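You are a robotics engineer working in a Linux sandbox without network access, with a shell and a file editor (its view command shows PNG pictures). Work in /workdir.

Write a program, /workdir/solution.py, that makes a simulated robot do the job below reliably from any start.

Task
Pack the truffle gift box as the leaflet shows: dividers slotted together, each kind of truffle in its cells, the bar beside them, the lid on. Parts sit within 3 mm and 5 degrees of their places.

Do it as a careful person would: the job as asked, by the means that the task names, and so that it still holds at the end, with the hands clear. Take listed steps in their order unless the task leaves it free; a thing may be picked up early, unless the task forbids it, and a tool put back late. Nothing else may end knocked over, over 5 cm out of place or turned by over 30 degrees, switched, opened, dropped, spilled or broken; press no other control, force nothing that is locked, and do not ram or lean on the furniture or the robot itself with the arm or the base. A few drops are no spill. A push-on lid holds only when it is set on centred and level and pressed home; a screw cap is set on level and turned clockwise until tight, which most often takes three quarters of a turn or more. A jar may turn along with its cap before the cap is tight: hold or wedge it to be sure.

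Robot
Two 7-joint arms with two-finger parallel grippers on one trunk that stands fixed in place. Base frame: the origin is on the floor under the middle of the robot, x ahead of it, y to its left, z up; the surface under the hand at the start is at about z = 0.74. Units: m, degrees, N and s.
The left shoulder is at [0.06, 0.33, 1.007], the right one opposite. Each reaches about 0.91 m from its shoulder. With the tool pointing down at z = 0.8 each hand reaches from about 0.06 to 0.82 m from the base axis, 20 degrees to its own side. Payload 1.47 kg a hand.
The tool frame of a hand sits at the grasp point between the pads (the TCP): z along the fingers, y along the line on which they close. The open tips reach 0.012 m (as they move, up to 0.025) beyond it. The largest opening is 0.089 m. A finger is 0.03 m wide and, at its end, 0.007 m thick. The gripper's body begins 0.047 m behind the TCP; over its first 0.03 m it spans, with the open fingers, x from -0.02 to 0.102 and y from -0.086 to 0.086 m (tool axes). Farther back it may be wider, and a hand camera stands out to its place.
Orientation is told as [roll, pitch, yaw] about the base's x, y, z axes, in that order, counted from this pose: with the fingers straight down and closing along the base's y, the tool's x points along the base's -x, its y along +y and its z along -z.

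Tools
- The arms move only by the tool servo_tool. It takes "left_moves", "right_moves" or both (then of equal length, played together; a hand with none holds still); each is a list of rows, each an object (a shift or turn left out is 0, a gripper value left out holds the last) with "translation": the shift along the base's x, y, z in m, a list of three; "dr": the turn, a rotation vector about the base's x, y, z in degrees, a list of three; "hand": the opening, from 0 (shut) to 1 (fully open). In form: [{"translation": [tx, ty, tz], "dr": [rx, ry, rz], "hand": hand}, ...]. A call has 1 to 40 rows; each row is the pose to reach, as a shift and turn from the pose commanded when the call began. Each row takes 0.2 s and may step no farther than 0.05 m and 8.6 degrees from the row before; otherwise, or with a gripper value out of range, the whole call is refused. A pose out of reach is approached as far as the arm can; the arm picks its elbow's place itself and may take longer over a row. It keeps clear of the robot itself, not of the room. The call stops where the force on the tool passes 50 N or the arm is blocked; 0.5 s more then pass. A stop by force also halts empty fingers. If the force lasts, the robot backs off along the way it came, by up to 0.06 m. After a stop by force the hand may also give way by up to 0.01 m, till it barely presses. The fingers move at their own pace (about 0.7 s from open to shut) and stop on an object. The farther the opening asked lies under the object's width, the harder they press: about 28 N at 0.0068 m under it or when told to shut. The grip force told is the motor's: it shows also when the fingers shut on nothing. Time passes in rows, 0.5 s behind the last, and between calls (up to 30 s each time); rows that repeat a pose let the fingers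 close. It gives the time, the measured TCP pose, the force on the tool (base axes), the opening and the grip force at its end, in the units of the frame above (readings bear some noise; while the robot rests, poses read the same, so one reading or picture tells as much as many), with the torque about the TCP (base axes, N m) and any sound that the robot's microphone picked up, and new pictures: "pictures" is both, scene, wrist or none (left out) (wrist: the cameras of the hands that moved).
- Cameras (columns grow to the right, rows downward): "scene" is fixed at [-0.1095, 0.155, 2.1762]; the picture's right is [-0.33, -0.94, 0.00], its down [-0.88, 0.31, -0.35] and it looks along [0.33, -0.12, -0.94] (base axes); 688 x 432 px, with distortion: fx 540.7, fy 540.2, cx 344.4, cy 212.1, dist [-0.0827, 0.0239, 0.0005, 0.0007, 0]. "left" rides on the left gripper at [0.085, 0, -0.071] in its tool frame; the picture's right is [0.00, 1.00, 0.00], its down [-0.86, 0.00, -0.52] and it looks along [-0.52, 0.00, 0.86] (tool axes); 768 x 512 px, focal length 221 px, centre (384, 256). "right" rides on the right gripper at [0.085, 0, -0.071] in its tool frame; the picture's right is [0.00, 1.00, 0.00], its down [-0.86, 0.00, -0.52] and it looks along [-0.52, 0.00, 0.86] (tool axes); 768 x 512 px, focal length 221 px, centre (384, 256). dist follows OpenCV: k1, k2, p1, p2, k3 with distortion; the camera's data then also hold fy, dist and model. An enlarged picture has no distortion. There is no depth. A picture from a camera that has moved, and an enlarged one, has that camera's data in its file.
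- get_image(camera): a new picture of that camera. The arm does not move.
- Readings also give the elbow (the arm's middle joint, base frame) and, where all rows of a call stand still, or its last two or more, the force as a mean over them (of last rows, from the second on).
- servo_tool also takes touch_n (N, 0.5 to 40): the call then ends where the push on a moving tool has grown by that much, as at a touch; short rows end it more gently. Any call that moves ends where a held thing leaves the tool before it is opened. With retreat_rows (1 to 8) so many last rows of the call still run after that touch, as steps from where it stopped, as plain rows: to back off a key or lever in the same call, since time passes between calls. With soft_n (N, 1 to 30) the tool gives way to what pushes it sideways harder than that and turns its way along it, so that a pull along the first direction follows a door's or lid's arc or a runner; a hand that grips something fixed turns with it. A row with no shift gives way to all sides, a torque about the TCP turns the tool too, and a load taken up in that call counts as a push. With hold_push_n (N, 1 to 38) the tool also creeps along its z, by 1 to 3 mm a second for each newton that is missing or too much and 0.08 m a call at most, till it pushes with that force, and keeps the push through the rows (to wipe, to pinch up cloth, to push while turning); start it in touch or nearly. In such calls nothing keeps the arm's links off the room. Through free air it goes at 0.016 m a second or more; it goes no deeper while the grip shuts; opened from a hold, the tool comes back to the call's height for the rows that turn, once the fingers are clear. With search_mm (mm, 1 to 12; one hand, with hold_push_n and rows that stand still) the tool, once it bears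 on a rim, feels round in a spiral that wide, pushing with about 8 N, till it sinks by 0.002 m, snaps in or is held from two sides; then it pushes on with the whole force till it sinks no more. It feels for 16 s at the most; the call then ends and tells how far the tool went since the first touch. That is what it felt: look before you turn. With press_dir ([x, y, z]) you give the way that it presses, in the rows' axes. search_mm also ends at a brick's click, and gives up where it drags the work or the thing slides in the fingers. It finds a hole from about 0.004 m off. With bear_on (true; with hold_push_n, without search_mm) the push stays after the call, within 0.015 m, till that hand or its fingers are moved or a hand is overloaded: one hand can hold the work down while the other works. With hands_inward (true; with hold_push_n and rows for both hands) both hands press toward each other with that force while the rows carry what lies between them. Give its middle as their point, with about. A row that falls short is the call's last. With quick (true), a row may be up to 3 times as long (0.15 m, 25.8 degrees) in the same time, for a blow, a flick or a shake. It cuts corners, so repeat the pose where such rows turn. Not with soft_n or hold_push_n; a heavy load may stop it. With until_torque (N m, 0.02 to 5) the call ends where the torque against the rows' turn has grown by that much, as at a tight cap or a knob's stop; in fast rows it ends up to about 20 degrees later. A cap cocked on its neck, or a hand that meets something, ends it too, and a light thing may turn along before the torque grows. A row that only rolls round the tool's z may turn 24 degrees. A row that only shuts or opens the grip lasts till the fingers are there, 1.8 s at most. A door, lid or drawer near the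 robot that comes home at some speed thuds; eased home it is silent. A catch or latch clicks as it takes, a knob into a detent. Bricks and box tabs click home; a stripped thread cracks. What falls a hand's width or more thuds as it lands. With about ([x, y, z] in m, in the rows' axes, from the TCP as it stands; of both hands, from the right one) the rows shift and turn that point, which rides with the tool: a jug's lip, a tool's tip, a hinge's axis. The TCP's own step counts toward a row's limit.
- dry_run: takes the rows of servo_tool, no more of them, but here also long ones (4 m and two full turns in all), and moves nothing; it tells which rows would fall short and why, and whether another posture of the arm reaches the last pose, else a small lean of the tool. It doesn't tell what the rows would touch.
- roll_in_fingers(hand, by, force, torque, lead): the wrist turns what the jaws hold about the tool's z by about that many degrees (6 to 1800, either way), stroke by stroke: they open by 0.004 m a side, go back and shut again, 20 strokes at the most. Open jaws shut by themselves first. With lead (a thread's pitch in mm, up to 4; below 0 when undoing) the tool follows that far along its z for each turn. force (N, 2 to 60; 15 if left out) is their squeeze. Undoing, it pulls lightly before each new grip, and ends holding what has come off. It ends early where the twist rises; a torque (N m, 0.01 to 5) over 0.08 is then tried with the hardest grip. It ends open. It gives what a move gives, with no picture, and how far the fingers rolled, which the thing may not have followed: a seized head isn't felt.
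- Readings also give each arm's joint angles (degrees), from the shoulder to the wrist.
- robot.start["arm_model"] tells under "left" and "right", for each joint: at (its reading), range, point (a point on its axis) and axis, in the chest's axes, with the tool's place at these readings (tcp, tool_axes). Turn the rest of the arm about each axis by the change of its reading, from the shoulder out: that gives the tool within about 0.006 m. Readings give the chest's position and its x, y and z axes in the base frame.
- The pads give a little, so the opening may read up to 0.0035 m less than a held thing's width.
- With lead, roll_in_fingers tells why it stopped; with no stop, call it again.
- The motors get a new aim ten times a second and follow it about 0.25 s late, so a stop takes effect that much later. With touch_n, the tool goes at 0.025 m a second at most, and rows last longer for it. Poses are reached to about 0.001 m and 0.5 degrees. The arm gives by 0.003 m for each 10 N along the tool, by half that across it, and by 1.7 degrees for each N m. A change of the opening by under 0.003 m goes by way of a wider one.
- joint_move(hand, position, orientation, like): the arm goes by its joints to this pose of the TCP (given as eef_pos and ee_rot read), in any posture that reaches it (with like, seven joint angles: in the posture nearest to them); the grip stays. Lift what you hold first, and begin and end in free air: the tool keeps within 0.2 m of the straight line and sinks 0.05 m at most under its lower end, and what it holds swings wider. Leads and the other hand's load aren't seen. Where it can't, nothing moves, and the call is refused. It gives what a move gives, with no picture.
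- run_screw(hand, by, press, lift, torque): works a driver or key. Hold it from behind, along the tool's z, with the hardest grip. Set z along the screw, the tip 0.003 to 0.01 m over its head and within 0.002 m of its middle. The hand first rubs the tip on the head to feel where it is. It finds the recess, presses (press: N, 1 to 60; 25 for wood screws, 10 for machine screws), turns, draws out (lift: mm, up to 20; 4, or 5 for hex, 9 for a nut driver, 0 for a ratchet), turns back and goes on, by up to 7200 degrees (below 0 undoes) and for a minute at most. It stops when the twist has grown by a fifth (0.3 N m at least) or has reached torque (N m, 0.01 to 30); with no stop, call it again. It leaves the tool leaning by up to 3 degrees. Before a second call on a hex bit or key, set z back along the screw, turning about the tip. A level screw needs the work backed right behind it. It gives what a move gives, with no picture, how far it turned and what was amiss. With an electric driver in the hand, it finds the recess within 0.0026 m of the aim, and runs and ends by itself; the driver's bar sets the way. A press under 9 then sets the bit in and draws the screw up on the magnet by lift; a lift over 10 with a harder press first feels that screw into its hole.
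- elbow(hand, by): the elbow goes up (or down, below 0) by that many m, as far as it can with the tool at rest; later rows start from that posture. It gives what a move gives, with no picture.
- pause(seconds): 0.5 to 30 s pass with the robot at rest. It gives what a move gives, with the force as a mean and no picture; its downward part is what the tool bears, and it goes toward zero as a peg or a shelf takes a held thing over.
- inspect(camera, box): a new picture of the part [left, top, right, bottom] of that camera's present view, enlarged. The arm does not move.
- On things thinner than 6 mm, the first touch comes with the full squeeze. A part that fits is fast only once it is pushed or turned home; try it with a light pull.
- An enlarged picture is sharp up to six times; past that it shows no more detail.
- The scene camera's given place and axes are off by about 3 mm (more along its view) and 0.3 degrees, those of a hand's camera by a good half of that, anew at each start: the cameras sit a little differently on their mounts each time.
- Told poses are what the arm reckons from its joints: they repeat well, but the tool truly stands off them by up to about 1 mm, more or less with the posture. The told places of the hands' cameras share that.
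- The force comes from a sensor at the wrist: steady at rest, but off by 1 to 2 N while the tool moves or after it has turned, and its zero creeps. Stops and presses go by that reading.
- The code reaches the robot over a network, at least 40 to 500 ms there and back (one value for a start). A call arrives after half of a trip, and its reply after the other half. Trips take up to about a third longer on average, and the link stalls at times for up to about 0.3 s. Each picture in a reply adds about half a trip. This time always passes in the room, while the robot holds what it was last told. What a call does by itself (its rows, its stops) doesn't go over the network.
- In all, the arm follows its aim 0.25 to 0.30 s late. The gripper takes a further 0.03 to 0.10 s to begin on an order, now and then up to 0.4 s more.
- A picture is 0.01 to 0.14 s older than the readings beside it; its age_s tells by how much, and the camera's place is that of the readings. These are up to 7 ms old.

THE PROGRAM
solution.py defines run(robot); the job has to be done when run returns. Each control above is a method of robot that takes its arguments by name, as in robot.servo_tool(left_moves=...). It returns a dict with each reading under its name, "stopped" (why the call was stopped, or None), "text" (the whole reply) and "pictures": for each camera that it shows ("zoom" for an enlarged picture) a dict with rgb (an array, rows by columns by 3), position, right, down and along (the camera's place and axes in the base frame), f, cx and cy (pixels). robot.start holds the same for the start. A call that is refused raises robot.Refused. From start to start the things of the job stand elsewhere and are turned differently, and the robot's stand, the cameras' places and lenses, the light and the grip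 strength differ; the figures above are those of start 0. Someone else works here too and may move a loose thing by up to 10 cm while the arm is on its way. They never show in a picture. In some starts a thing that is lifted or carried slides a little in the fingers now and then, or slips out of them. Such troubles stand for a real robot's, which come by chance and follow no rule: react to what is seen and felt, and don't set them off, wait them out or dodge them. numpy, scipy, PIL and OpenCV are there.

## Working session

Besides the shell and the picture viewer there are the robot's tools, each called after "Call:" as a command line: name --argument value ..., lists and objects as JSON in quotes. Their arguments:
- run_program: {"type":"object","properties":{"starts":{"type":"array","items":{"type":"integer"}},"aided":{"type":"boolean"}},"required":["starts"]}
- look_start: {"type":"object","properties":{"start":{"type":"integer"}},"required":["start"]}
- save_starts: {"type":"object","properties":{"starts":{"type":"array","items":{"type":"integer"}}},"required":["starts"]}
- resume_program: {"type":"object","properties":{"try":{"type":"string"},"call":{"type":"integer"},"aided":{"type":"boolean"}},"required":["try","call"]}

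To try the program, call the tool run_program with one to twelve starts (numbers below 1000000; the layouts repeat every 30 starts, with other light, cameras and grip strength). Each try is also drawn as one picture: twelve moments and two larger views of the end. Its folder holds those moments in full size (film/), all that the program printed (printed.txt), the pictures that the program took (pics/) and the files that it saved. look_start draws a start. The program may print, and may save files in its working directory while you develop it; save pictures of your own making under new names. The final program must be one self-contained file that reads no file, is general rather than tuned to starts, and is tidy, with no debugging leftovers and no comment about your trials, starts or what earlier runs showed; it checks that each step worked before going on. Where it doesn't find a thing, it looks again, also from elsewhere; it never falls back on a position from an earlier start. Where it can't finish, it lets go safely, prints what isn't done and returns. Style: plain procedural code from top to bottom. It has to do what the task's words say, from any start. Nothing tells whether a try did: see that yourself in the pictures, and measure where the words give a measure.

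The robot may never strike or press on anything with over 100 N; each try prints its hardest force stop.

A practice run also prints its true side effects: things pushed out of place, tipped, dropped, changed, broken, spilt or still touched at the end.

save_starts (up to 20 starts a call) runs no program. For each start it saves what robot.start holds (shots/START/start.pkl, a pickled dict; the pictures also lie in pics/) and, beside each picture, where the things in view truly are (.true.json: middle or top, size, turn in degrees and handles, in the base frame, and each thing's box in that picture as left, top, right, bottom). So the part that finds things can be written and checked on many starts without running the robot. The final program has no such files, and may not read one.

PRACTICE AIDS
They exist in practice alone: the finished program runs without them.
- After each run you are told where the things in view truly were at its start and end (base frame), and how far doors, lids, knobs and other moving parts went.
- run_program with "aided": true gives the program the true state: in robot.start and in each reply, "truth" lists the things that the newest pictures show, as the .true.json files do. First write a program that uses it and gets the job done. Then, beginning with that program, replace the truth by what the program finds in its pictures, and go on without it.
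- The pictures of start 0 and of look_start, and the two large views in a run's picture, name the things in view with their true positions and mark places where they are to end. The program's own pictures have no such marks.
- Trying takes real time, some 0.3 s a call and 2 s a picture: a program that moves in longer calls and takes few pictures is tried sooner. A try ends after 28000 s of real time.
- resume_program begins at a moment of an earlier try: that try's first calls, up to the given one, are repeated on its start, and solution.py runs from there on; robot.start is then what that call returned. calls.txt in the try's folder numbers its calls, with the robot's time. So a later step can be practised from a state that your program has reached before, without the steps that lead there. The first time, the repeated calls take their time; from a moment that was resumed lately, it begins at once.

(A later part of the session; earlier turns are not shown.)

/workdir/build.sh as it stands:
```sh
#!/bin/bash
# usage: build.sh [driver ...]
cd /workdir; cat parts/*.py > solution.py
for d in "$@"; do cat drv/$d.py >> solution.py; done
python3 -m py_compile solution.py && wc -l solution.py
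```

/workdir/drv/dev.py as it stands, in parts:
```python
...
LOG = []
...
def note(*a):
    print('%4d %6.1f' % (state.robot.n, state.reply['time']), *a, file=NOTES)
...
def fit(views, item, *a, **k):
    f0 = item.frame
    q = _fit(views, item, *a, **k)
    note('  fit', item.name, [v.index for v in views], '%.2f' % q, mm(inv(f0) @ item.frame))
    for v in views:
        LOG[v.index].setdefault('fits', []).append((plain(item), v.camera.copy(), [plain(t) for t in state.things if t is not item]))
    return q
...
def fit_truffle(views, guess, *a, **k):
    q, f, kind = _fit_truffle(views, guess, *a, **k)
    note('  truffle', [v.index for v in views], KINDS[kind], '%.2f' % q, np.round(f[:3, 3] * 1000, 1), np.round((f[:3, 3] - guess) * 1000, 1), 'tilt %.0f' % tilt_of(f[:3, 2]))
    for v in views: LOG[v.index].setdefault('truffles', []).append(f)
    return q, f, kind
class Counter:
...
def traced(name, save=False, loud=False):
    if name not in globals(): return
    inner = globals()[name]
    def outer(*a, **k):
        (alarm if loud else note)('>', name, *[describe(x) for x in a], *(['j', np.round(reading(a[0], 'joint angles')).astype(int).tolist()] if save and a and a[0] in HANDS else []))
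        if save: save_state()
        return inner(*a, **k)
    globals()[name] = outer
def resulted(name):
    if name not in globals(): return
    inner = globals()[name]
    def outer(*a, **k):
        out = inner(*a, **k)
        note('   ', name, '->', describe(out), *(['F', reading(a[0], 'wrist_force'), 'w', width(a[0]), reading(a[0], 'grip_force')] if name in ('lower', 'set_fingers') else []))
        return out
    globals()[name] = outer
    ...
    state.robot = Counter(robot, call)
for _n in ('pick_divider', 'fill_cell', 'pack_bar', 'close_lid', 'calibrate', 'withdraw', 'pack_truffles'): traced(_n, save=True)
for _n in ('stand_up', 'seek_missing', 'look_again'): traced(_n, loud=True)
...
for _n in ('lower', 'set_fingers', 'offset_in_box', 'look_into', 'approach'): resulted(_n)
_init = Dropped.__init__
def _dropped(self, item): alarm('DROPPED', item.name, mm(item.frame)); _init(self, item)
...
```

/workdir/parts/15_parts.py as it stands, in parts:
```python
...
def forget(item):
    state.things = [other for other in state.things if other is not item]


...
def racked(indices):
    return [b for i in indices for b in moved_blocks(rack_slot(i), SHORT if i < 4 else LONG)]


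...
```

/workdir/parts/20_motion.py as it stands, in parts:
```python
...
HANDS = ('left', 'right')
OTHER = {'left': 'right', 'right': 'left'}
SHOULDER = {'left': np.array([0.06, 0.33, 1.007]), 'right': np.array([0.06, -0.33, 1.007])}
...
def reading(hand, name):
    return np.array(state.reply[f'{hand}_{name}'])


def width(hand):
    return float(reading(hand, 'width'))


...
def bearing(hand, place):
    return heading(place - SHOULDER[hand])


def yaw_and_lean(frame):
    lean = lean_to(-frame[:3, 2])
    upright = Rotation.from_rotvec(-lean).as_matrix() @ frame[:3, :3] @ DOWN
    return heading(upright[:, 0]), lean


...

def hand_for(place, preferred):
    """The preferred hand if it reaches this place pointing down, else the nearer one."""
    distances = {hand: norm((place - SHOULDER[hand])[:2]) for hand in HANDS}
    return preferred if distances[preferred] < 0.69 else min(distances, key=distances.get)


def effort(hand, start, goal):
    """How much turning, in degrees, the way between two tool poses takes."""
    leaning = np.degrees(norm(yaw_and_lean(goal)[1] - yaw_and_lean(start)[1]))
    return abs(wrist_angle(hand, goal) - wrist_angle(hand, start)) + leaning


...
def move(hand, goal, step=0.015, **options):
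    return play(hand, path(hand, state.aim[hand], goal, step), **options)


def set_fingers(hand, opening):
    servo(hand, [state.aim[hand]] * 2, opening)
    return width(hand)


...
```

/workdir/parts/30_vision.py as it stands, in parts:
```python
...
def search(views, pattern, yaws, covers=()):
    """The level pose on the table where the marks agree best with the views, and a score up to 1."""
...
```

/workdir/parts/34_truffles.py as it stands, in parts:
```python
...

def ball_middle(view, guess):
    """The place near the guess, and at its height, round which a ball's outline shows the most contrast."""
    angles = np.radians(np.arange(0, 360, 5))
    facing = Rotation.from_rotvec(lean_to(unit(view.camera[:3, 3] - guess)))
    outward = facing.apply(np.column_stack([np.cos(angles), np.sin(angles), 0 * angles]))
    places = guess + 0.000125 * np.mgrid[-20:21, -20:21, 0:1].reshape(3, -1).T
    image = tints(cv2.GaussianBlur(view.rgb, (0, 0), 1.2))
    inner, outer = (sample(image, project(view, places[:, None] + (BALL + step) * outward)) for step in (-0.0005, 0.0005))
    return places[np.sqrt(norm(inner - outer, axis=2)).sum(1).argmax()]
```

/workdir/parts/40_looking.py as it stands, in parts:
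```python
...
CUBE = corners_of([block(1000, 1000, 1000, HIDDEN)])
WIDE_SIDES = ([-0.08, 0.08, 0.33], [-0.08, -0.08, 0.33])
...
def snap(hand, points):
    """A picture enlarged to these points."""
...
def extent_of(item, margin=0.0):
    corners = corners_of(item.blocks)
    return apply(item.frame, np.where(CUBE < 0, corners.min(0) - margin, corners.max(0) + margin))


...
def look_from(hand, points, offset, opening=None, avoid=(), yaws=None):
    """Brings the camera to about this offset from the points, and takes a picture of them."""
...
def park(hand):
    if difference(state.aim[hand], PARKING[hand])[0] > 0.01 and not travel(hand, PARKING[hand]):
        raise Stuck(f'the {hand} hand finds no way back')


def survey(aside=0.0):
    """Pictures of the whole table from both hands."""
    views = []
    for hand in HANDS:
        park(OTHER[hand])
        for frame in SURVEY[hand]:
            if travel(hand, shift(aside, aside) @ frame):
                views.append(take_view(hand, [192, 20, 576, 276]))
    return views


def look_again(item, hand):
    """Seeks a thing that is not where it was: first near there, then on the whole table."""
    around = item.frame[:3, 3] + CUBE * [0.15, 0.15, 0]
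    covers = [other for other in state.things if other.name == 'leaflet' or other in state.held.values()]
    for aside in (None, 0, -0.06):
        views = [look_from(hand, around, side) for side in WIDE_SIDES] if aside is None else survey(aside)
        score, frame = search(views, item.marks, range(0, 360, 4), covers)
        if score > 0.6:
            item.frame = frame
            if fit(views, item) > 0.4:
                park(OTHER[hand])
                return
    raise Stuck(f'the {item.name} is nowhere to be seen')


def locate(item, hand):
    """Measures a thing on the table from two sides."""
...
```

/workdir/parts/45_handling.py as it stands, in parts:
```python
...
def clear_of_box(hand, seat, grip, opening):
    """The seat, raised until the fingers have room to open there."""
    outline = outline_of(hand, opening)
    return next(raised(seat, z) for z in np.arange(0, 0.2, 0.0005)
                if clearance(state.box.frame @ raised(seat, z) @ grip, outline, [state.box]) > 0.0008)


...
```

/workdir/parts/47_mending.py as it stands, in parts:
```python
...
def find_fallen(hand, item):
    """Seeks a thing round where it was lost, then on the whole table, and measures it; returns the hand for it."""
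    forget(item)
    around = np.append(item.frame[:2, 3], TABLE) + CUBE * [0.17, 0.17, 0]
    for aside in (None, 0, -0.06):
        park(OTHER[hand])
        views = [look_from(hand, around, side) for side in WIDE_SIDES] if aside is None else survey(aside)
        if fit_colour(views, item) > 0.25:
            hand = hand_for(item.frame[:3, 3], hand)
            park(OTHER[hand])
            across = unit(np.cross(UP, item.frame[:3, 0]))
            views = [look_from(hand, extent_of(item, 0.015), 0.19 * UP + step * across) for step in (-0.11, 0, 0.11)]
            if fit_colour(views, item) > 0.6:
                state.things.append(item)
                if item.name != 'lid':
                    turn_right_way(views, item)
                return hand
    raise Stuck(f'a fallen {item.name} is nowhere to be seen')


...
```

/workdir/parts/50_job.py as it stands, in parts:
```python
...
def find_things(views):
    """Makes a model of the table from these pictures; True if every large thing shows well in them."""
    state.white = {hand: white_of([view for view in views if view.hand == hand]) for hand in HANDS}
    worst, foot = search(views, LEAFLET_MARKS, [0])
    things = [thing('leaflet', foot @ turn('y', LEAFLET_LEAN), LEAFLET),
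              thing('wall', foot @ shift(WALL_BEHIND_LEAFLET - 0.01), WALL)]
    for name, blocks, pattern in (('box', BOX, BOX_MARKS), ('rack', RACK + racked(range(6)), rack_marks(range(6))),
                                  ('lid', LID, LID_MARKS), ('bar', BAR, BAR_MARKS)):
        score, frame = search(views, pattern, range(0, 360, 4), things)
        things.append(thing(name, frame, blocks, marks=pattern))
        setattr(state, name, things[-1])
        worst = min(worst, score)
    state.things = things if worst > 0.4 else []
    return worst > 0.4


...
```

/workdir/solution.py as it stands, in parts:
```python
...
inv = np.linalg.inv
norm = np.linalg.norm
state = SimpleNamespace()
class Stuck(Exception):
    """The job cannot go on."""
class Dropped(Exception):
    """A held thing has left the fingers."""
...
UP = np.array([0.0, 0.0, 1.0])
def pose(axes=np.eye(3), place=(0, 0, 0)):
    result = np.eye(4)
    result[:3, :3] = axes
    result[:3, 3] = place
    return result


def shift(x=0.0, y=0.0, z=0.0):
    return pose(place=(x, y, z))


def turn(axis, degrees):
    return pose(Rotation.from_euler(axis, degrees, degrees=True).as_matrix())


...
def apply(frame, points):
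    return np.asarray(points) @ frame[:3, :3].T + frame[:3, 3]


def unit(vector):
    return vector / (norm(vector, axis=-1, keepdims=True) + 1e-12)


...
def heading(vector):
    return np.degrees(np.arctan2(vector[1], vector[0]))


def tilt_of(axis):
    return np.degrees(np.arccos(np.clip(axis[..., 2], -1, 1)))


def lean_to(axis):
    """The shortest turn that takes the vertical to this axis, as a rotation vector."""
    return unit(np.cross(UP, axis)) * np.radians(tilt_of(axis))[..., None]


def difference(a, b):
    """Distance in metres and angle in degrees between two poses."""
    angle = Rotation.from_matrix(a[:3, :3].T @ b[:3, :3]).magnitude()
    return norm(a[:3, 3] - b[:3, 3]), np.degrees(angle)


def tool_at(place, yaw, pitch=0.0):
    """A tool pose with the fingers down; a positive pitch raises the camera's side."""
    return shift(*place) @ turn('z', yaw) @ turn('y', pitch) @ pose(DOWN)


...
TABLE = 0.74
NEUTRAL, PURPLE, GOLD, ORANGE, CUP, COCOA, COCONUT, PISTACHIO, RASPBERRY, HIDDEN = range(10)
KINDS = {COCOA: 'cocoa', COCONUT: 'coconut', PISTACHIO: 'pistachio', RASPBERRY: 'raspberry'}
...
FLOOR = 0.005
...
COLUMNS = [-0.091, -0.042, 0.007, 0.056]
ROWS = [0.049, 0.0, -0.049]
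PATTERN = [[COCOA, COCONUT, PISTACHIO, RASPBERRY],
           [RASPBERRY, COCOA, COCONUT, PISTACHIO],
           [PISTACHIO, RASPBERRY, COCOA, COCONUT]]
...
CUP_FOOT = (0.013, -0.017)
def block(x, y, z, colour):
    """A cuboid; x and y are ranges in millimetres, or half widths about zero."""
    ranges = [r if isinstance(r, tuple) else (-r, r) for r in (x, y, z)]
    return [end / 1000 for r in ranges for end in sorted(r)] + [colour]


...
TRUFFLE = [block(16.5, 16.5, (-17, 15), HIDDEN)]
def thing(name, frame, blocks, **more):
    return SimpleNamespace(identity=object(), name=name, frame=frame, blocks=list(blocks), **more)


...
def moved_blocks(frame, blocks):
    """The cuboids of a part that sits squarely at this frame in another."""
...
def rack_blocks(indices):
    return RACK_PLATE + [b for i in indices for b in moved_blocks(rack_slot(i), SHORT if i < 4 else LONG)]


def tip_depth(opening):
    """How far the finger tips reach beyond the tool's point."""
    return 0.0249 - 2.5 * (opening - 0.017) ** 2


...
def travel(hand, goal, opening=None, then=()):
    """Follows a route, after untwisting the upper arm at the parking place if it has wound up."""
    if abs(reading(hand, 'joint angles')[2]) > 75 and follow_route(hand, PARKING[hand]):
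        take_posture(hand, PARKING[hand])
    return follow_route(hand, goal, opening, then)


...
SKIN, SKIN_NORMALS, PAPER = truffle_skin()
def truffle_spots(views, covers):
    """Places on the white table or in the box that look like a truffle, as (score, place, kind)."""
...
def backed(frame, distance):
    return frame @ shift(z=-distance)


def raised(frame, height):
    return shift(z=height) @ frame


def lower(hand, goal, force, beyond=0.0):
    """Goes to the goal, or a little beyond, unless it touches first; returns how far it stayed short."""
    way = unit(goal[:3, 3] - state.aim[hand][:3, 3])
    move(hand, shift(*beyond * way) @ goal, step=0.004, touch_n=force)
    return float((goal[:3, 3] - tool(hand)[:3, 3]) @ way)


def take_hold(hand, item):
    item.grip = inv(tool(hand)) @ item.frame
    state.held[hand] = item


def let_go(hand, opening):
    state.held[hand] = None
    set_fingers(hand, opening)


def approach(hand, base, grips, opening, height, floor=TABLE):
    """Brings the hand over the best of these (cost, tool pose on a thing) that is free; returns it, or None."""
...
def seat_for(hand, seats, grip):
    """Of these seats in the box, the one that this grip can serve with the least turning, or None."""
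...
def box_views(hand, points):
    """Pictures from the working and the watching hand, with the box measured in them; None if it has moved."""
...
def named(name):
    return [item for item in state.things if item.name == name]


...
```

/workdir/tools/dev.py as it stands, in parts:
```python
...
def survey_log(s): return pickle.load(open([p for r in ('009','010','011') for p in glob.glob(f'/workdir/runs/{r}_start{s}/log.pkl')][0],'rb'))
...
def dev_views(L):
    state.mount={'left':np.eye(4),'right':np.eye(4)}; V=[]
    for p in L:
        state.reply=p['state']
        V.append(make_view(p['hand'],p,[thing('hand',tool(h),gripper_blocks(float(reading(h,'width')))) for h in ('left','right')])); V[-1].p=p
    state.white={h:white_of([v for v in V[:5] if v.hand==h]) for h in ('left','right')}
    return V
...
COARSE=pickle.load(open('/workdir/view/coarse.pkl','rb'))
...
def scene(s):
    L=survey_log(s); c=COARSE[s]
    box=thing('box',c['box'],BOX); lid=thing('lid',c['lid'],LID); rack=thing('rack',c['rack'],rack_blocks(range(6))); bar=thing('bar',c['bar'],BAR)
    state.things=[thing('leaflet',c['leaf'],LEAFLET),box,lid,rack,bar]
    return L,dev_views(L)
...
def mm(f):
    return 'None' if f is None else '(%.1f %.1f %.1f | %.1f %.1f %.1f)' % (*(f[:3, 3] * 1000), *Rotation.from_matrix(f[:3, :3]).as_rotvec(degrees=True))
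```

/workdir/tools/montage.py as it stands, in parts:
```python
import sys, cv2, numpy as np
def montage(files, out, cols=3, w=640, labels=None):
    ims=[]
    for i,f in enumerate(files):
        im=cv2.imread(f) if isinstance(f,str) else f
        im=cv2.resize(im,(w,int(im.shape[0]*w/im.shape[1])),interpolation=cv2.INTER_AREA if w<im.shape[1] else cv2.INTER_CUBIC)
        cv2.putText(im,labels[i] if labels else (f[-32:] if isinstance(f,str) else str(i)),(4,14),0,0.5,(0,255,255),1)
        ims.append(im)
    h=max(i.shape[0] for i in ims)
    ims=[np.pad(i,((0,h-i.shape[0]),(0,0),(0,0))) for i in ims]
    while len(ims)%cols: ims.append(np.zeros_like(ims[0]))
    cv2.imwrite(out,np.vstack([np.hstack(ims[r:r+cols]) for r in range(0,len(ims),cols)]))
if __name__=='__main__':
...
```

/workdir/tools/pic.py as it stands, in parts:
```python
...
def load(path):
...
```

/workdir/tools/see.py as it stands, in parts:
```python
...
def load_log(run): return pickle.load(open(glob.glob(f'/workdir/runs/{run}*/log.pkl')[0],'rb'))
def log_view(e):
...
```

```bash
cd /workdir && cat tools/t_incell.py tools/t_reach.py tools/see.py; ls runs | tail -30; grep -h "truffle \[" runs/021_start3/notes.txt | head -20
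```

```text
exec(open('tools/see.py').read().split("if __name__")[0])
for run in sys.argv[1:]:
    L=load_log(run); out=[]
    for e in L:
        if e.get('truffles') and e.get('fits') and e['truth']:
            B=e['fits'][-1][0]['frame']; f=e['truffles'][-1]; loc=apply(inv(B),f[:3,3])
            cells=[cell_frame(r,c)[:3,3] for r in range(3) for c in range(4)]
            c=min(cells,key=lambda c:norm(c-loc))
            T=e['truth'] if isinstance(e['truth'],list) else e['truth']['things']
            tb=[t for t in T if 'box' in t['name'] and 'lid' not in t['name']]
            tt=[t for t in T if 'truffle' in t['name'] and norm(np.array(t['centre'][:2])-f[:2,3])<0.01]
            if norm(c-loc)<0.01 and tb and tt:
                if not out: print(run)
                tl=(np.array(tt[0]['centre'])-np.array(tb[0]['centre']))[:2]@B[:2,:2]
                if norm((loc-c)[:2]-tl+c[:2])>0.0015 or norm(tl-c[:2])>0.0024: print("   view",e["view"]["index"],tt[0]["name"],tt[0]["tilt"],"meas",(loc-c)[:2]*1000,"true",(tl-c[:2])*1000,len(e["truffles"]))
                out.append(np.r_[(loc-c)[:2],tl-c[:2]]*1000)
    out=np.array(out); print(len(out),'measured',out[:,:2].mean(0),out[:,:2].std(0),'true',out[:,2:].mean(0),out[:,2:].std(0),'diff',(out[:,:2]-out[:,2:]).std(0),'max true',norm(out[:,2:],axis=1).max())
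exec(open('tools/dev.py').read())
def d(h,p): return norm((np.array(p)-SHOULDER[h])[:2])
for s in range(30):
    c=COARSE[s]; B=c['box']
    cells=[(B@cell_frame(r,k))[:3,3] for r in range(3) for k in range(4)]
    divs=[(B@divider_seats(i)[0])[:3,3] for i in range(6)]
    tr=[t['centre'] for t in truth_of(s) if 'truffle' in t['name']]
    bar=(B@BAR_SEATS[0])[:3,3]; wall=c['leaf'][0,3]+0.205
    print('%2d box %s | cellR %.2f (%d) cellL %.2f | divL %.2f divR %.2f | barseat R %.2f L %.2f | bar R %.2f wall %3.0f yaw %4.0f| div5 L %.2f wall %3.0f | lid L %.2f | truf R %.2f Lmin %.2f'%(s,desc(B),max(d('right',p) for p in cells),sum(d('right',p)>0.705 for p in cells),max(d('left',p) for p in cells),max(d('left',p) for p in divs),max(d('right',p) for p in divs),d('right',bar),d('left',bar),d('right',c['bar'][:3,3]),1000*(wall-c['bar'][0,3]),wrap(heading(c['bar'][:3,0]),180),d('left',(c['rack']@rack_slot(5))[:3,3]),1000*(wall-(c['rack']@rack_slot(5))[0,3]),d('left',c['lid'][:3,3]),max(d('right',p) for p in tr),min(d('left',p) for p in tr)))
# usage: see.py RUN cols width i j k ...   (draws logged views with their fits)
exec(open('tools/dev.py').read())
def load_log(run): return pickle.load(open(glob.glob(f'/workdir/runs/{run}*/log.pkl')[0],'rb'))
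def log_view(e):
    v=SimpleNamespace(**e['view']); v.rgb=cv2.imdecode(e['rgb'],1).astype(np.float32); v.shares=None
    v.hands=[SimpleNamespace(**h) for h in e['hands']]; state.things=[SimpleNamespace(**t) for t in e['things']]; state.white=e['white']
    return v
if __name__=='__main__':
    L=load_log(sys.argv[1]); ims=[]
    for a in sys.argv[4:]:
        e=L[int(a.rstrip('r'))]; v=log_view(e); im=np.ascontiguousarray(v.rgb.astype(np.uint8)[:,:,::-1])
        if not a.endswith('r'):
            for it,cam,others in {f[0]['name']:f for f in e.get('fits',[])}.values():
                v.camera=cam; state.things=[SimpleNamespace(**t) for t in others]; im=draw(v,SimpleNamespace(**it),0.0005,im)
            for f in e.get('truffles',[])[-1:]:
                im=draw_truffle(v,f)
        ims.append(im)
    montage(ims,'view/a.png',int(sys.argv[2]),int(sys.argv[3]),sys.argv[4:])
011_start23
011_start24
011_start25
011_start26
011_start27
011_start28
011_start29
012_start0
013_start0
014_start0
015_start0
016_start0
017_start0
018_start0
019_start0
019_start1
019_start2
019_start3
019_start4
020_start4
021_start1
021_start10
021_start2
021_start3
021_start4
021_start5
021_start6
021_start7
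021_start8
021_start9
 176  261.3   truffle [48] cocoa -0.65 [309.3 156.7 761.5] [ 0.3 16.4  0. ] tilt 32
 188  285.8   truffle [49, 50] cocoa 0.71 [ 469.1 -137.8  763. ] [-1.9 -0.8  3. ] tilt 4
 191  288.7   truffle [51] cocoa 0.67 [ 468.6 -138.1  762.9] [-0.5 -0.2 -0.1] tilt 2
 191  288.7   truffle [51, 49, 50] cocoa 0.68 [ 469.1 -138.   763.1] [-0.  -0.1  0.2] tilt 1
 206  309.7   truffle [53] cocoa 0.69 [307.4 140.3 760.9] [-0.8  0.2 -0.1] tilt 13
 206  309.7   truffle [53] cocoa 0.69 [307.7 140.5 760.8] [ 0.3  0.2 -0.1] tilt 0
 209  313.8   truffle [54] cocoa -0.76 [351.5 104.1 761.8] [-8.4 10.4 -0.2] tilt 25
 215  320.8   truffle [55, 56] cocoa 0.69 [ 411.8 -102.5  763.4] [-2.2 -1.5  3.4] tilt 4
 218  323.8   truffle [57] cocoa 0.69 [ 412.1 -103.4  763.3] [ 0.4 -0.9 -0.1] tilt 2
 218  323.8   truffle [57, 55, 56] cocoa 0.67 [ 411.8 -102.9  762.8] [ 0.  -0.4 -0.6] tilt 2
 233  345.8   truffle [59] cocoa 0.70 [360.8  93.4 761.8] [ 0.3 -0.7 -0.1] tilt 8
 233  345.8   truffle [59] cocoa 0.69 [360.6  93.4 761.7] [-0.2  0.1 -0. ] tilt 0
 236  348.5   truffle [60] cocoa -0.69 [401.3  57.5 761.8] [-10.3  10.6  -0.2] tilt 166
 242  354.9   truffle [61, 62] cocoa 0.65 [339.5 -28.7 757.8] [-2.5 -2.7 -2.2] tilt 3
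 245  357.9   truffle [63] cocoa 0.67 [340.4 -28.9 757.7] [ 0.9 -0.3 -0.1] tilt 5
 245  357.9   truffle [63, 61, 62] cocoa 0.67 [339.7 -28.7 757. ] [ 0.2 -0.1 -0.8] tilt 2
 260  379.0   truffle [65] cocoa 0.70 [411.7  46.6 761.9] [ 0.1 -0.1 -0.1] tilt 10
 260  379.0   truffle [65] cocoa 0.69 [411.8  47.  761.8] [ 0.1  0.4 -0.1] tilt 0
 263  383.1   truffle [66] coconut -0.73 [358.5 165.2 761. ] [ 0.9 22.9 -0.1] tilt 33
 269  389.9   truffle [67, 68] coconut 0.39 [ 405.  -201.9  763.4] [-3.  -1.9  3.4] tilt 3
```

```bash
cd /workdir && cat > parts/54_truffles.py <<'EOF'


# ---------------------------------------------------------------- picking truffles

TRUFFLE_OPENING, CELL_OPENING = 0.040, 0.036
TRUFFLE_SIDES = ([-0.08, -0.04, 0.15], [0.01, 0.08, 0.15])
ANY_TILT, UPRIGHT = 3.0, 0.01
CELLS = [(row, PATTERN[row].index(kind)) for kind in KINDS for row in range(3)]


def cell_frame(row, column):
    return shift(COLUMNS[column], ROWS[row], FLOOR - CUP_FOOT[1])


def cell_place(cell):
    return (state.box.frame @ cell_frame(*cell))[:3, 3]


def over_box(place):
    return (abs(apply(inv(state.box.frame), place)[:2]) < [0.123, 0.081]).all()


def seek_truffles(views):
    """Adds the likeliest spots in these views until twelve truffles are accounted for."""
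    known = [item.frame[:3, 3] for item in named('truffle')] + [cell_place(cell) for cell in state.packed]
    spots = truffle_spots(views, named('leaflet') + named('lid') + named('rack') + named('bar'))
    if spots:
        heap = np.median(known or [place for _, place, _ in spots[:8]], 0)
        spots = [spot for spot in spots if all(norm((spot[1] - place)[:2]) > 0.024 for place in known + state.false_spots)]
        spots.sort(key=lambda spot: -spot[0] * np.exp(-(norm(spot[1] - heap) / 0.45) ** 2))
        state.things += [thing('truffle', shift(*place), TRUFFLE, kind=kind, confirmed=False)
                         for _, place, kind in spots[:12 - len(known)]]


def seek_missing(truffle):
    """Forgets a truffle that is not where it was thought to be, and looks round that place."""
    forget(truffle)
    hand = call_hand(truffle.frame[:3, 3], 'right')
    around = np.append(truffle.frame[:2, 3], TABLE) + CUBE * [0.13, 0.13, 0]
    seek_truffles([look_from(hand, around, side) for side in WIDE_SIDES])


def update_truffle(truffle, views, spread):
    """Fits the truffle to the views; True if there is one."""
    score, frame, kind = fit_truffle(views, truffle.frame[:3, 3], spread, named('leaflet'))
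    if score < 0.2 or not 0.011 < frame[2, 3] - TABLE < 0.075:
        return False
    leaning = tilt_of(frame[:3, 2]) > (55 if over_box(frame[:3, 3]) else 15)
    truffle.frame, truffle.kind, truffle.confirmed = frame if leaning else shift(*frame[:3, 3]), kind, True
    return True


def truffle_grips(truffle):
    """Grips on the ball: by the finger tips along its axis, or else such that it can be stood up.

    The corners of the pads, pointing down, reach into a cell along its diagonal.
    """
    tip, to_truffle, grips = tip_depth(0.031), pose(truffle.frame[:3, :3].T), []
    for yaw in heading(state.box.frame[:3, 0]) + np.arange(0, 360, 15):
        if tilt_of(truffle.frame[:3, 2]) < 30:
            grips.append((0, tool_at((0, 0, tip + 0.0015), yaw)))
        for pitch, high in itertools.product(range(-45, 46, 15), (-0.002, 0.0015)):
            asides = [0.008 * np.sin(np.radians(pitch))] + [0.0125 * np.sign(pitch)] * (abs(pitch) >= 30)
            for aside in asides:
                grip = to_truffle @ tool_at((0, 0, 0), yaw, pitch) @ shift(aside, 0, -tip - high)
                cost = 800 + 8 * tilt_of(-grip[:3, 2]) + 600 * grip[2, 1] ** 2 + 30000 * high + 300 * (abs(aside) > 0.01)
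                grips.append((cost, grip))
    return grips


def close_on_truffle(hand, truffle, goal):
    """Goes down to the goal and holds the truffle lightly; True if it is held."""
    opening = width(hand)
    move(hand, backed(goal, 0.018))
    if lower(hand, goal, 4) < 0.003:
        set_fingers(hand, 0.028)
        if reading(hand, 'grip_force') < 8:
            set_fingers(hand, 0.024)
        if width(hand) > 0.025 and reading(hand, 'grip_force') > 5:
            take_hold(hand, truffle)
            move(hand, raised(state.aim[hand], 0.025), step=0.008)
            return True
    set_fingers(hand, opening)
    move(hand, backed(goal, 0.04))
    return False


def pick_truffle(hand, truffle, views):
    """Takes a truffle that was measured in these views; False if it has moved or is not held."""
    place = truffle.frame[:3, 3]
    cell = min(CELLS, key=lambda cell: norm(cell_place(cell) - place))
    in_cell = norm(cell_place(cell) - place) < 0.012
    grip = approach(hand, truffle, truffle_grips(truffle), CELL_OPENING if in_cell else TRUFFLE_OPENING, 0.04)
    if grip is None and in_cell:
        centre_in_cell(hand, truffle, cell)
        return False
    if grip is None:
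        raise Stuck(f'a {KINDS[truffle.kind]} truffle cannot be got at')
    last = snap(hand, extent_of(truffle, 0.012))
    score, frame, _ = fit_truffle([last], place, [0.003, 0.0002, ANY_TILT], named('leaflet'))
    if score < 0.15 or norm(frame[:3, 3] - place) > 0.004:
        return False
    _, frame, _ = fit_truffle([last] + views, place, [0.002, 0.002, ANY_TILT], named('leaflet'))
    stood = truffle.frame = pose(truffle.frame[:3, :3], place if in_cell else frame[:3, 3])
    if not close_on_truffle(hand, truffle, truffle.frame @ grip):
        return False
    if tilt_of(stood[:3, 2]) < 1 and tilt_of(frame[:3, 2]) < 7 and not over_box(stood[:3, 3]):
        state.flat_spots.append(stood[:3, 3])
    return True


def stand_up(hand, truffle):
    """Puts the held truffle down as upright as the hand can lean, where another has stood."""
    grip, options = inv(truffle.grip), []
    spots = [(0, spot) for spot in state.flat_spots] + [(600, truffle.taken_at)] * (not over_box(truffle.taken_at))
    for (cost, spot), yaw, lean in itertools.product(spots, range(0, 360, 30), range(0, 51, 10)):
        plain = tool_at((0, 0, 0), yaw)[:3, :3] @ truffle.grip[:3, :3]
        tilt = lean_to(plain[:, 2])
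        if lean < tilt_of(plain[:, 2]) + 10:
            axes = Rotation.from_rotvec(-unit(tilt) * min(norm(tilt), np.radians(lean))).as_matrix() @ plain
            frame = pose(axes, spot + UP * (CUP_FOOT[1] - (SKIN @ axes[2]).min()))
            if all(norm((item.frame[:3, 3] - spot)[:2]) > 0.045 for item in named('truffle') if item is not truffle):
                options.append((cost + 20 * tilt_of(axes[:, 2]) + 1500 * norm(spot[:2] - [0.48, -0.25]), frame @ grip))
    goal = approach(hand, thing('spot', np.eye(4), []), options, TRUFFLE_OPENING, 0.03, TABLE + 0.005)
    if goal is None:
        raise Stuck('there is no room to stand a truffle up')
    move(hand, raised(goal, 0.01), step=0.006)
    lower(hand, goal, 2.5, beyond=0.003)
    let_go(hand, TRUFFLE_OPENING)
    move(hand, backed(state.aim[hand], 0.04), step=0.008)
    truffle.frame = shift(*truffle.frame[:3, 3])


def next_truffle(kind):
    """The loose truffle to deal with: one astray in the box, the most upright of this kind, or a doubtful one."""
    loose = ([item for item in named('truffle') if over_box(item.frame[:3, 3])]
             or [item for item in named('truffle') if item.kind == kind]
             or [item for item in named('truffle') if not item.confirmed])
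    return min(loose, key=lambda item: tilt_of(item.frame[:3, 2])) if loose else None


def fetch_truffle(kind):
    """Picks up a truffle of this kind, upright in the fingers; returns the hand that holds it."""
    for _ in range(20):
        truffle = next_truffle(kind)
        if truffle is None:
            state.things = [item for item in state.things if item.name != 'truffle']
            seek_truffles(survey())
            continue
        hand = call_hand(truffle.frame[:3, 3], 'right')
        views = [look_from(hand, extent_of(truffle, 0.014), side, TRUFFLE_OPENING) for side in TRUFFLE_SIDES]
        if not update_truffle(truffle, views, [0.005, 0.004, ANY_TILT]):
            state.false_spots += [truffle.frame[:3, 3]] * (not truffle.confirmed)
            seek_missing(truffle)
            continue
        wanted = truffle.kind == kind and (state.flat_spots or truffle is next_truffle(kind))
        if (wanted or over_box(truffle.frame[:3, 3])) and pick_truffle(hand, truffle, views):
            if wanted and tilt_of(-truffle.grip[:3, 2]) < 7:
                return hand
            stand_up(hand, truffle)
    raise Stuck(f'no {KINDS[kind]} truffle can be picked up')


# ---------------------------------------------------------------- filling the cells

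def hover_at_cell(hand, seats, grip, opening):
    """Goes over the first of these sets of seats that the hand reaches, and measures the box; returns the goal."""
    for _ in range(4):
        cleared = ([clear_of_box(hand, seat, grip, CELL_OPENING) for seat in choice] for choice in seats)
        seat = next((seat for seat in (seat_for(hand, choice, grip) for choice in cleared) if seat is not None), None)
        if seat is None or not travel(hand, raised(state.box.frame @ seat @ grip, 0.038), opening):
            raise Stuck('there is no way to a cell')
        before = state.box.frame
        if box_views(hand, extent_of(state.box)) and difference(before, state.box.frame)[0] < 0.005:
            return state.box.frame @ seat @ grip
    raise Stuck('the box cannot be measured')


def set_in_cell(hand, cell):
    """Lowers the held truffle as far as the fingers can open there and lets it go; for a far cell the hand leans."""
    grip, foot = inv(state.held[hand].grip), shift(z=CUP_FOOT[1])
    outward = turn('z', bearing(hand, cell_place(cell)) - heading(state.box.frame[:3, 0]))
    seats = [[raised(cell_frame(*cell), 0.0005) @ foot @ outward @ turn('y', -lean) @ inv(outward) @ inv(foot)
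              @ turn('z', yaw - yaw_and_lean(grip)[0]) for yaw in range(0, 360, 90)] for lean in range(0, 25, 4)]
    goal = hover_at_cell(hand, seats, grip, None)
    move(hand, raised(goal, 0.026))
    lower(hand, goal, 4)
    let_go(hand, CELL_OPENING)
    move(hand, raised(goal, 0.03))


def centre_in_cell(hand, truffle, cell):
    """Shuts the fingers lightly over the middle of the cell, along it and across, which slides the truffle there."""
    offset = apply(inv(state.box.frame @ cell_frame(*cell)), truffle.frame[:3, 3])
    truffle.frame = pose(truffle.frame[:3, :3], cell_place(cell))
    for yaw, off in zip((90, 0), abs(offset)):
        if off > 0.0008:
            opening = min(0.045, CELL_OPENING + 2 * off)
            seats = [[cell_frame(*cell) @ turn('z', yaw + flip) for flip in (0, 180)]]
            goal = hover_at_cell(hand, seats, tool_at((0, 0, tip_depth(CELL_OPENING)), 0), opening)
            move(hand, raised(goal, 0.018))
            if lower(hand, goal, 3) < 0.002:
                set_fingers(hand, 0.026)
                set_fingers(hand, opening)
            move(hand, raised(goal, 0.03))


def look_into(hand, cell):
    """Looks into a cell from above; returns the truffle in it, or None."""
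    for _ in range(3):
        before = state.box.frame
        view = look_from(hand, cell_place(cell) + CUBE * [0.055, 0.055, 0.017], [0, 0, 0.14])
        if fit([view], state.box, reach=0.004) > 0.5:
            break
        state.box.frame = before
        locate(state.box, hand)
    else:
        raise Stuck('the box cannot be measured')
    middle = cell_place(cell)
    due = [item for item in named('truffle') if norm((item.frame[:3, 3] - middle)[:2]) < 0.024]
    found = thing('truffle', shift(*middle), TRUFFLE)
    if not update_truffle(found, [view], [0.004, 0.0003, ANY_TILT]) or norm(found.frame[:3, 3] - middle) > 0.024:
        for item in due:
            seek_missing(item)
        return None
    for item in due:
        forget(item)
    state.things.append(found)
    if tilt_of(found.frame[:3, 2]) < 1:
        update_truffle(found, [view], [0.002, 0.0003, UPRIGHT])
        found.frame = shift(*ball_middle(view, found.frame[:3, 3]))
    return found


def fill_cell(cell):
    """Sees to it that the right truffle stands in the middle of this cell; True if it did so already."""
    kind, limit = PATTERN[cell[0]][cell[1]], 0.0015
    blocks = moved_blocks(cell_frame(*cell), [block(13, 13, (-17, 14), HIDDEN)])
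    if cell in state.packed:
        state.packed.remove(cell)
        state.box.blocks.remove(blocks[0])
        state.things.append(thing('truffle', shift(*cell_place(cell)), TRUFFLE, kind=kind, confirmed=True))
        limit = 0.0023
    for attempt in range(10):
        hand = call_hand(cell_place(cell), 'right')
        truffle = look_into(hand, cell)
        offset = norm((truffle.frame[:3, 3] - cell_place(cell))[:2]) if truffle else np.inf
        if offset > 0.01 or truffle.kind != kind or tilt_of(truffle.frame[:3, 2]) > 1:
            try:
                set_in_cell(fetch_truffle(kind), cell)
            except Dropped as dropped:
                seek_missing(dropped.args[0])
        elif offset > limit:
            centre_in_cell(hand, truffle, cell)
            limit = min(0.0023, limit + 0.0003)
        else:
            forget(truffle)
            state.box.blocks += blocks
            state.packed.append(cell)
            return attempt == 0
    raise Stuck(f'a cell cannot be filled with its {KINDS[kind]} truffle')


def pack_truffles():
    """Fills the cells kind by kind, and goes over them until all are found right."""
    for _ in range(4):
        if all([fill_cell(cell) for cell in CELLS]):
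            return
    raise Stuck('the truffles do not stay in their cells')
EOF
python3 - <<'EOF'
import re
p='/workdir/parts/40_looking.py'; s=open(p).read()
s=s.replace("""def survey(aside=0.0):""",'''def call_hand(place, preferred):
    """The preferred hand if it reaches this place pointing down, else the nearer one; the other is parked."""
    distances = {hand: norm((place - SHOULDER[hand])[:2]) for hand in HANDS}
    hand = preferred if distances[preferred] < 0.7 else min(distances, key=distances.get)
    park(OTHER[hand])
    return hand


def survey(aside=0.0):''')
s=s.replace("""    covers = [other for other in state.things if other.name == 'leaflet' or other in state.held.values()]
""","""    covers = named('leaflet') + [held for held in state.held.values() if held]
""")
open(p,'w').write(s)
p='/workdir/parts/20_motion.py'; s=open(p).read()
a=s.index('def hand_for'); b=s.index('def effort')
s=s[:a]+s[b:]; open(p,'w').write(s)
p='/workdir/parts/47_mending.py'; s=open(p).read()
s=s.replace("""            hand = hand_for(item.frame[:3, 3], hand)
            park(OTHER[hand])
""","""            hand = call_hand(item.frame[:3, 3], hand)
""")
open(p,'w').write(s)
p='/workdir/tools/dev.py'; s=open(p).read()
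s=s.replace("rack_blocks(range(6))","RACK+racked(range(6))")
open(p,'w').write(s)
p='/workdir/drv/dev.py'; s=open(p).read()
a=s.index("for _n in ('pick_divider', 'fill_cell'"); b=s.index("_init = Dropped.__init__")
s=s[:a]+'''for _n in ('put_in', 'fill_cell', 'pack_bar', 'close_lid', 'calibrate', 'withdraw', 'pack_truffles', 'fit_dividers'): traced(_n, save=True)
for _n in ('stand_up', 'seek_missing', 'look_again', 'find_fallen', 'hand_over'): traced(_n, loud=True, save=_n == 'find_fallen')
for _n in ('take_posture', 'locate', 'set_in_cell', 'insert_divider', 'survey', 'centre_in_cell', 'pick_cuboid', 'measure_wall'): traced(_n)
for _n in ('lower', 'set_fingers', 'is_home', 'approach', 'grasp', 'hand_over', 'find_things'): resulted(_n)
_look_into = look_into
def look_into(hand, cell):
    t = _look_into(hand, cell)
    note('    look_into', hand, cell, *([KINDS[t.kind], np.round(1000 * apply(inv(state.box.frame @ cell_frame(*cell)), t.frame[:3, 3]), 1), 'tilt %.0f' % tilt_of(t.frame[:3, 2])] if t else [None]))
    return t
_fit_colour = fit_colour
def fit_colour(views, item):
    q = _fit_colour(views, item)
    note('  colour', item.name, [v.index for v in views], '%.2f' % q, mm(item.frame))
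    for v in views: LOG[v.index].setdefault('fits', []).append((plain(item), v.camera.copy(), [plain(t) for t in state.things if t is not item]))
    return q
_turn_right_way = turn_right_way
def turn_right_way(views, item):
    note('  right way', _turn_right_way(views, item), mm(item.frame))
'''+s[b:]
open(p,'w').write(s)
EOF
./build.sh dev && python3 -m pyflakes solution.py 2>/dev/null | head; grep -n "hand_for" parts/*.py
```

```text
1884 solution.py
```

```bash
cd /workdir && cat > tools/t_ball.py <<'EOF'
exec(open('tools/see.py').read().split("if __name__")[0])
allo={}
for run in sys.argv[1:]:
    L=load_log(run)
    for e in L:
        if e.get('truffles') and e.get('fits') and e['truth']:
            B=e['fits'][-1][0]['frame']; f=e['truffles'][-1]; loc=apply(inv(B),f[:3,3])
            cells=[cell_frame(r,c)[:3,3] for r in range(3) for c in range(4)]
            c=min(cells,key=lambda c:norm(c-loc))
            T=e['truth'] if isinstance(e['truth'],list) else e['truth']['things']
            tb=[t for t in T if 'box' in t['name'] and 'lid' not in t['name']]
            tt=[t for t in T if 'truffle' in t['name'] and norm(np.array(t['centre'][:2])-f[:2,3])<0.01]
            if norm(c-loc)<0.01 and tb and tt and len(e['truffles'])==2:
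                v=log_view(e); v.camera=e['fits'][-1][1]
                b=apply(inv(B),ball_middle(v,f[:3,3]))
                tl=(np.array(tt[0]['centre'])-np.array(tb[0]['centre']))[:2]@B[:2,:2]
                allo.setdefault(tt[0]['name'].split()[0],[]).append(np.r_[loc[:2]-tl,b[:2]-tl]*1000)
for k,o in allo.items():
    o=np.array(o); print(k,len(o),'colour rms',np.sqrt((o[:,:2]**2).mean(0)),'max',norm(o[:,:2],axis=1).max().round(2),'ball rms',np.sqrt((o[:,2:]**2).mean(0)),'max',norm(o[:,2:],axis=1).max().round(2))
EOF
python3 tools/t_ball.py 019_start0 021_start3 021_start1 021_start10 021_start6 021_start9 019_start3; tail -3 runs/021_start3/notes.txt; python3 -c "
import pickle
L=pickle.load(open('runs/021_start3/log.pkl','rb')); print([e['truth'] for e in L if e['truth']][60][:3])"
```

```text
cocoa 39 colour rms [0.4012 0.4667] max 1.39 ball rms [0.5104 0.5525] max 1.64
coconut 32 colour rms [0.5732 0.3854] max 1.59 ball rms [0.48   0.3438] max 1.08
pistachio 34 colour rms [0.4368 0.3434] max 0.92 ball rms [0.3915 0.3389] max 0.8
 794 1068.7     offset_in_box -> (0.1 -0.7 0.4 | -0.1 -0.0 -0.1)
 794 1068.7 > withdraw
 797 1079.7 > take_posture left (380.0 470.0 1120.0 | 127.3 127.3 0.0)
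[{'name': 'gift box', 'centre': [0.402, 0.094, 0.753], 'size': [0.246, 0.162, 0.027], 'yaw': 3.0, 'tilt': 0, 'foot_top_z': [0.74, 0.767]}, {'name': 'short card divider', 'centre': [0.336, 0.092, 0.755], 'size': [0.142, 0.003, 0.02], 'yaw': -87.0, 'tilt': 0, 'foot_top_z': [0.745, 0.765]}, {'name': 'short card divider', 'centre': [0.385, 0.094, 0.755], 'size': [0.142, 0.003, 0.02], 'yaw': -87.0, 'tilt': 0, 'foot_top_z': [0.745, 0.765]}]
```

```bash
cd /workdir && python3 - <<'EOF'
import re
p='/workdir/parts/34_truffles.py'; s=open(p).read()
s=s[:s.index('\n\ndef ball_middle')]; open(p,'w').write(s)
p='/workdir/parts/54_truffles.py'; s=open(p).read()
s=s.replace("        found.frame = shift(*ball_middle(view, found.frame[:3, 3]))\n","")
open(p,'w').write(s)
import glob
rows=[]
for f in sorted(glob.glob('runs/0[12][91]_start*/notes.txt')):
    if '011_' in f: continue
    for l in open(f):
        m=re.search(r'truffle \[\d+, \d+, \d+\] (\w+) ([\d.-]+) \[\s*([\d.-]+)\s+([\d.-]+)\s+([\d.-]+)\s*\].*tilt (\d+)',l)
        if m: rows.append((f[5:-10],m[1],float(m[5]),int(m[6])))
import collections
print(collections.Counter(min(r[3],20) for r in rows).most_common())
print([r for r in rows if 5<r[3]<40])
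print(sorted(collections.Counter(round(r[2]) for r in rows if r[3]<6).items()))
EOF
tail -c 300 parts/34_truffles.py
```

```text
[(2, 21), (5, 11), (1, 11), (7, 11), (4, 10), (6, 9), (20, 8), (9, 6), (10, 5), (3, 5), (11, 4), (8, 3), (14, 2), (16, 1), (12, 1), (0, 1), (13, 1), (17, 1)]
[('019_start0', 'cocoa', 762.4, 10), ('019_start0', 'cocoa', 762.2, 11), ('019_start0', 'cocoa', 761.5, 11), ('019_start0', 'pistachio', 760.2, 16), ('021_start10', 'coconut', 762.6, 6), ('021_start10', 'coconut', 763.0, 6), ('021_start10', 'coconut', 762.5, 9), ('021_start10', 'pistachio', 762.6, 10), ('021_start10', 'pistachio', 762.4, 8), ('021_start10', 'raspberry', 758.9, 14), ('021_start10', 'raspberry', 762.3, 6), ('021_start10', 'raspberry', 762.1, 12), ('021_start10', 'raspberry', 761.8, 8), ('021_start10', 'raspberry', 761.9, 8), ('021_start10', 'raspberry', 762.1, 7), ('021_start10', 'raspberry', 762.3, 9), ('021_start3', 'coconut', 763.2, 9), ('021_start3', 'coconut', 762.6, 6), ('021_start3', 'coconut', 762.5, 7), ('021_start3', 'pistachio', 762.2, 7), ('021_start3', 'pistachio', 762.9, 10), ('021_start3', 'raspberry', 762.0, 9), ('021_start3', 'raspberry', 762.0, 7), ('021_start3', 'raspberry', 761.8, 7), ('021_start3', 'raspberry', 761.6, 6), ('021_start5', 'coconut', 763.8, 6), ('021_start6', 'cocoa', 762.5, 7), ('021_start6', 'cocoa', 762.4, 10), ('021_start6', 'cocoa', 762.9, 7), ('021_start6', 'coconut', 759.7, 13), ('021_start6', 'coconut', 762.4, 6), ('021_start6', 'pistachio', 762.0, 7), ('021_start6', 'pistachio', 762.0, 6), ('021_start6', 'raspberry', 761.5, 6), ('021_start9', 'cocoa', 758.9, 14), ('021_start9', 'cocoa', 762.4, 17), ('021_start9', 'coconut', 762.8, 7), ('021_start9', 'coconut', 762.4, 10), ('021_start9', 'coconut', 762.2, 7), ('021_start9', 'coconut',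 762.8, 9), ('021_start9', 'pistachio', 762.2, 11), ('021_start9', 'pistachio', 762.2, 11), ('021_start9', 'raspberry', 756.0, 7), ('021_start9', 'raspberry', 755.6, 9)]
[(755, 2), (756, 8), (757, 4), (758, 1), (761, 1), (762, 24), (763, 18), (764, 1)]
mean[3:]))))
    seen = [(view, *skin_in_view(view, frame[None], 1)) for view in views]
    weights = {kind: sum((sample(shares(view)[kind], pixels) * area * ~PAPER).sum() for view, pixels, area in seen)
               for kind in KINDS}
    return scores.max(), frame, max(weights, key=weights.get)
```

```bash
cd /workdir && python3 - <<'EOF'
p='/workdir/parts/54_truffles.py'; s=open(p).read()
s=s.replace("""    if tilt_of(stood[:3, 2]) < 1 and tilt_of(frame[:3, 2]) < 7 and not over_box(stood[:3, 3]):
""","""    if tilt_of(stood[:3, 2]) < 1 and min(abs(stood[2, 3] - ON_TABLE_OR_TRAY)) < 0.0014 and not over_box(place):
""")
s=s.replace("ANY_TILT, UPRIGHT = 3.0, 0.01\n","ANY_TILT, UPRIGHT = 3.0, 0.01\nON_TABLE_OR_TRAY = TABLE + np.array([0.0163, 0.0224])\n")
open(p,'w').write(s)
EOF
cat > tools/t_find.py <<'EOF'
exec(open('tools/dev.py').read())
_s=search
def search(*a,**k):
    q,f=_s(*a,**k); S.append(q); return q,f
for s in map(int,sys.argv[1:]):
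    S=[]; V=dev_views(survey_log(s))[:5]
    ok=find_things(V); c=COARSE[s]
    print(s,ok,np.round(S,2),[round(1000*difference(getattr(state,n).frame,c[n])[0]) for n in ('box','rack','lid','bar')],flush=True)
EOF
(python3 tools/t_find.py $(seq 0 14) > /tmp/f1.txt 2>&1 &  python3 tools/t_find.py $(seq 15 29) > /tmp/f2.txt 2>&1; wait); cat /tmp/f1.txt /tmp/f2.txt
```

```text
0 True [0.79 0.84 0.81 0.88 0.93] [0, 0, 0, 0]
1 True [0.58 0.83 0.86 0.95 0.94] [0, 0, 0, 0]
2 True [0.73 0.88 0.86 0.85 0.96] [0, 0, 0, 0]
3 True [0.76 0.84 0.85 0.94 0.96] [0, 0, 0, 0]
4 True [0.72 0.79 0.79 0.85 0.95] [0, 0, 0, 0]
5 True [0.7  0.76 0.81 0.92 0.91] [0, 0, 0, 3]
6 True [0.69 0.85 0.85 0.92 0.98] [0, 0, 0, 0]
7 True [0.51 0.82 0.93 0.88 0.89] [0, 0, 0, 0]
8 True [0.67 0.78 0.8  0.94 0.98] [0, 0, 0, 0]
9 True [0.65 0.83 0.9  0.86 0.99] [0, 0, 0, 0]
10 True [0.79 0.86 0.9  0.95 0.98] [0, 0, 0, 0]
11 True [0.67 0.71 0.76 0.91 0.98] [0, 0, 0, 0]
12 True [0.74 0.8  0.83 0.93 0.94] [0, 0, 0, 0]
13 True [0.74 0.81 0.85 0.92 0.89] [0, 0, 0, 0]
14 True [0.76 0.76 0.73 0.94 0.98] [0, 0, 0, 3]
15 True [0.76 0.79 0.73 0.94 0.97] [0, 0, 0, 0]
16 True [0.76 0.84 0.84 0.9  0.97] [0, 0, 0, 0]
17 True [0.78 0.86 0.82 0.92 0.98] [0, 0, 0, 0]
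18 True [0.74 0.83 0.84 0.93 0.99] [0, 0, 0, 0]
19 True [0.59 0.92 0.97 0.91 0.95] [0, 0, 0, 0]
20 True [0.75 0.75 0.89 0.87 0.98] [0, 0, 0, 0]
21 True [0.67 0.83 0.87 0.91 0.94] [0, 0, 0, 0]
22 True [0.62 0.88 0.93 0.89 0.96] [0, 0, 0, 0]
23 True [0.71 0.8  0.92 0.92 0.98] [0, 0, 0, 0]
24 True [0.73 0.88 0.89 0.9  0.98] [0, 3, 0, 0]
25 True [0.78 0.87 0.76 0.93 0.92] [0, 0, 0, 4]
26 True [0.78 0.78 0.88 0.95 0.99] [0, 0, 0, 0]
27 True [0.62 0.81 0.91 0.96 0.99] [0, 0, 0, 0]
28 True [0.75 0.84 0.89 0.93 0.98] [0, 0, 0, 0]
29 True [0.76 0.82 0.87 0.94 0.97] [0, 0, 0, 3]
```

```bash
cd /workdir && sed -i 's/worst > 0.4/worst > 0.35/g' parts/50_job.py && ./build.sh dev
```

```text
1873 solution.py
```

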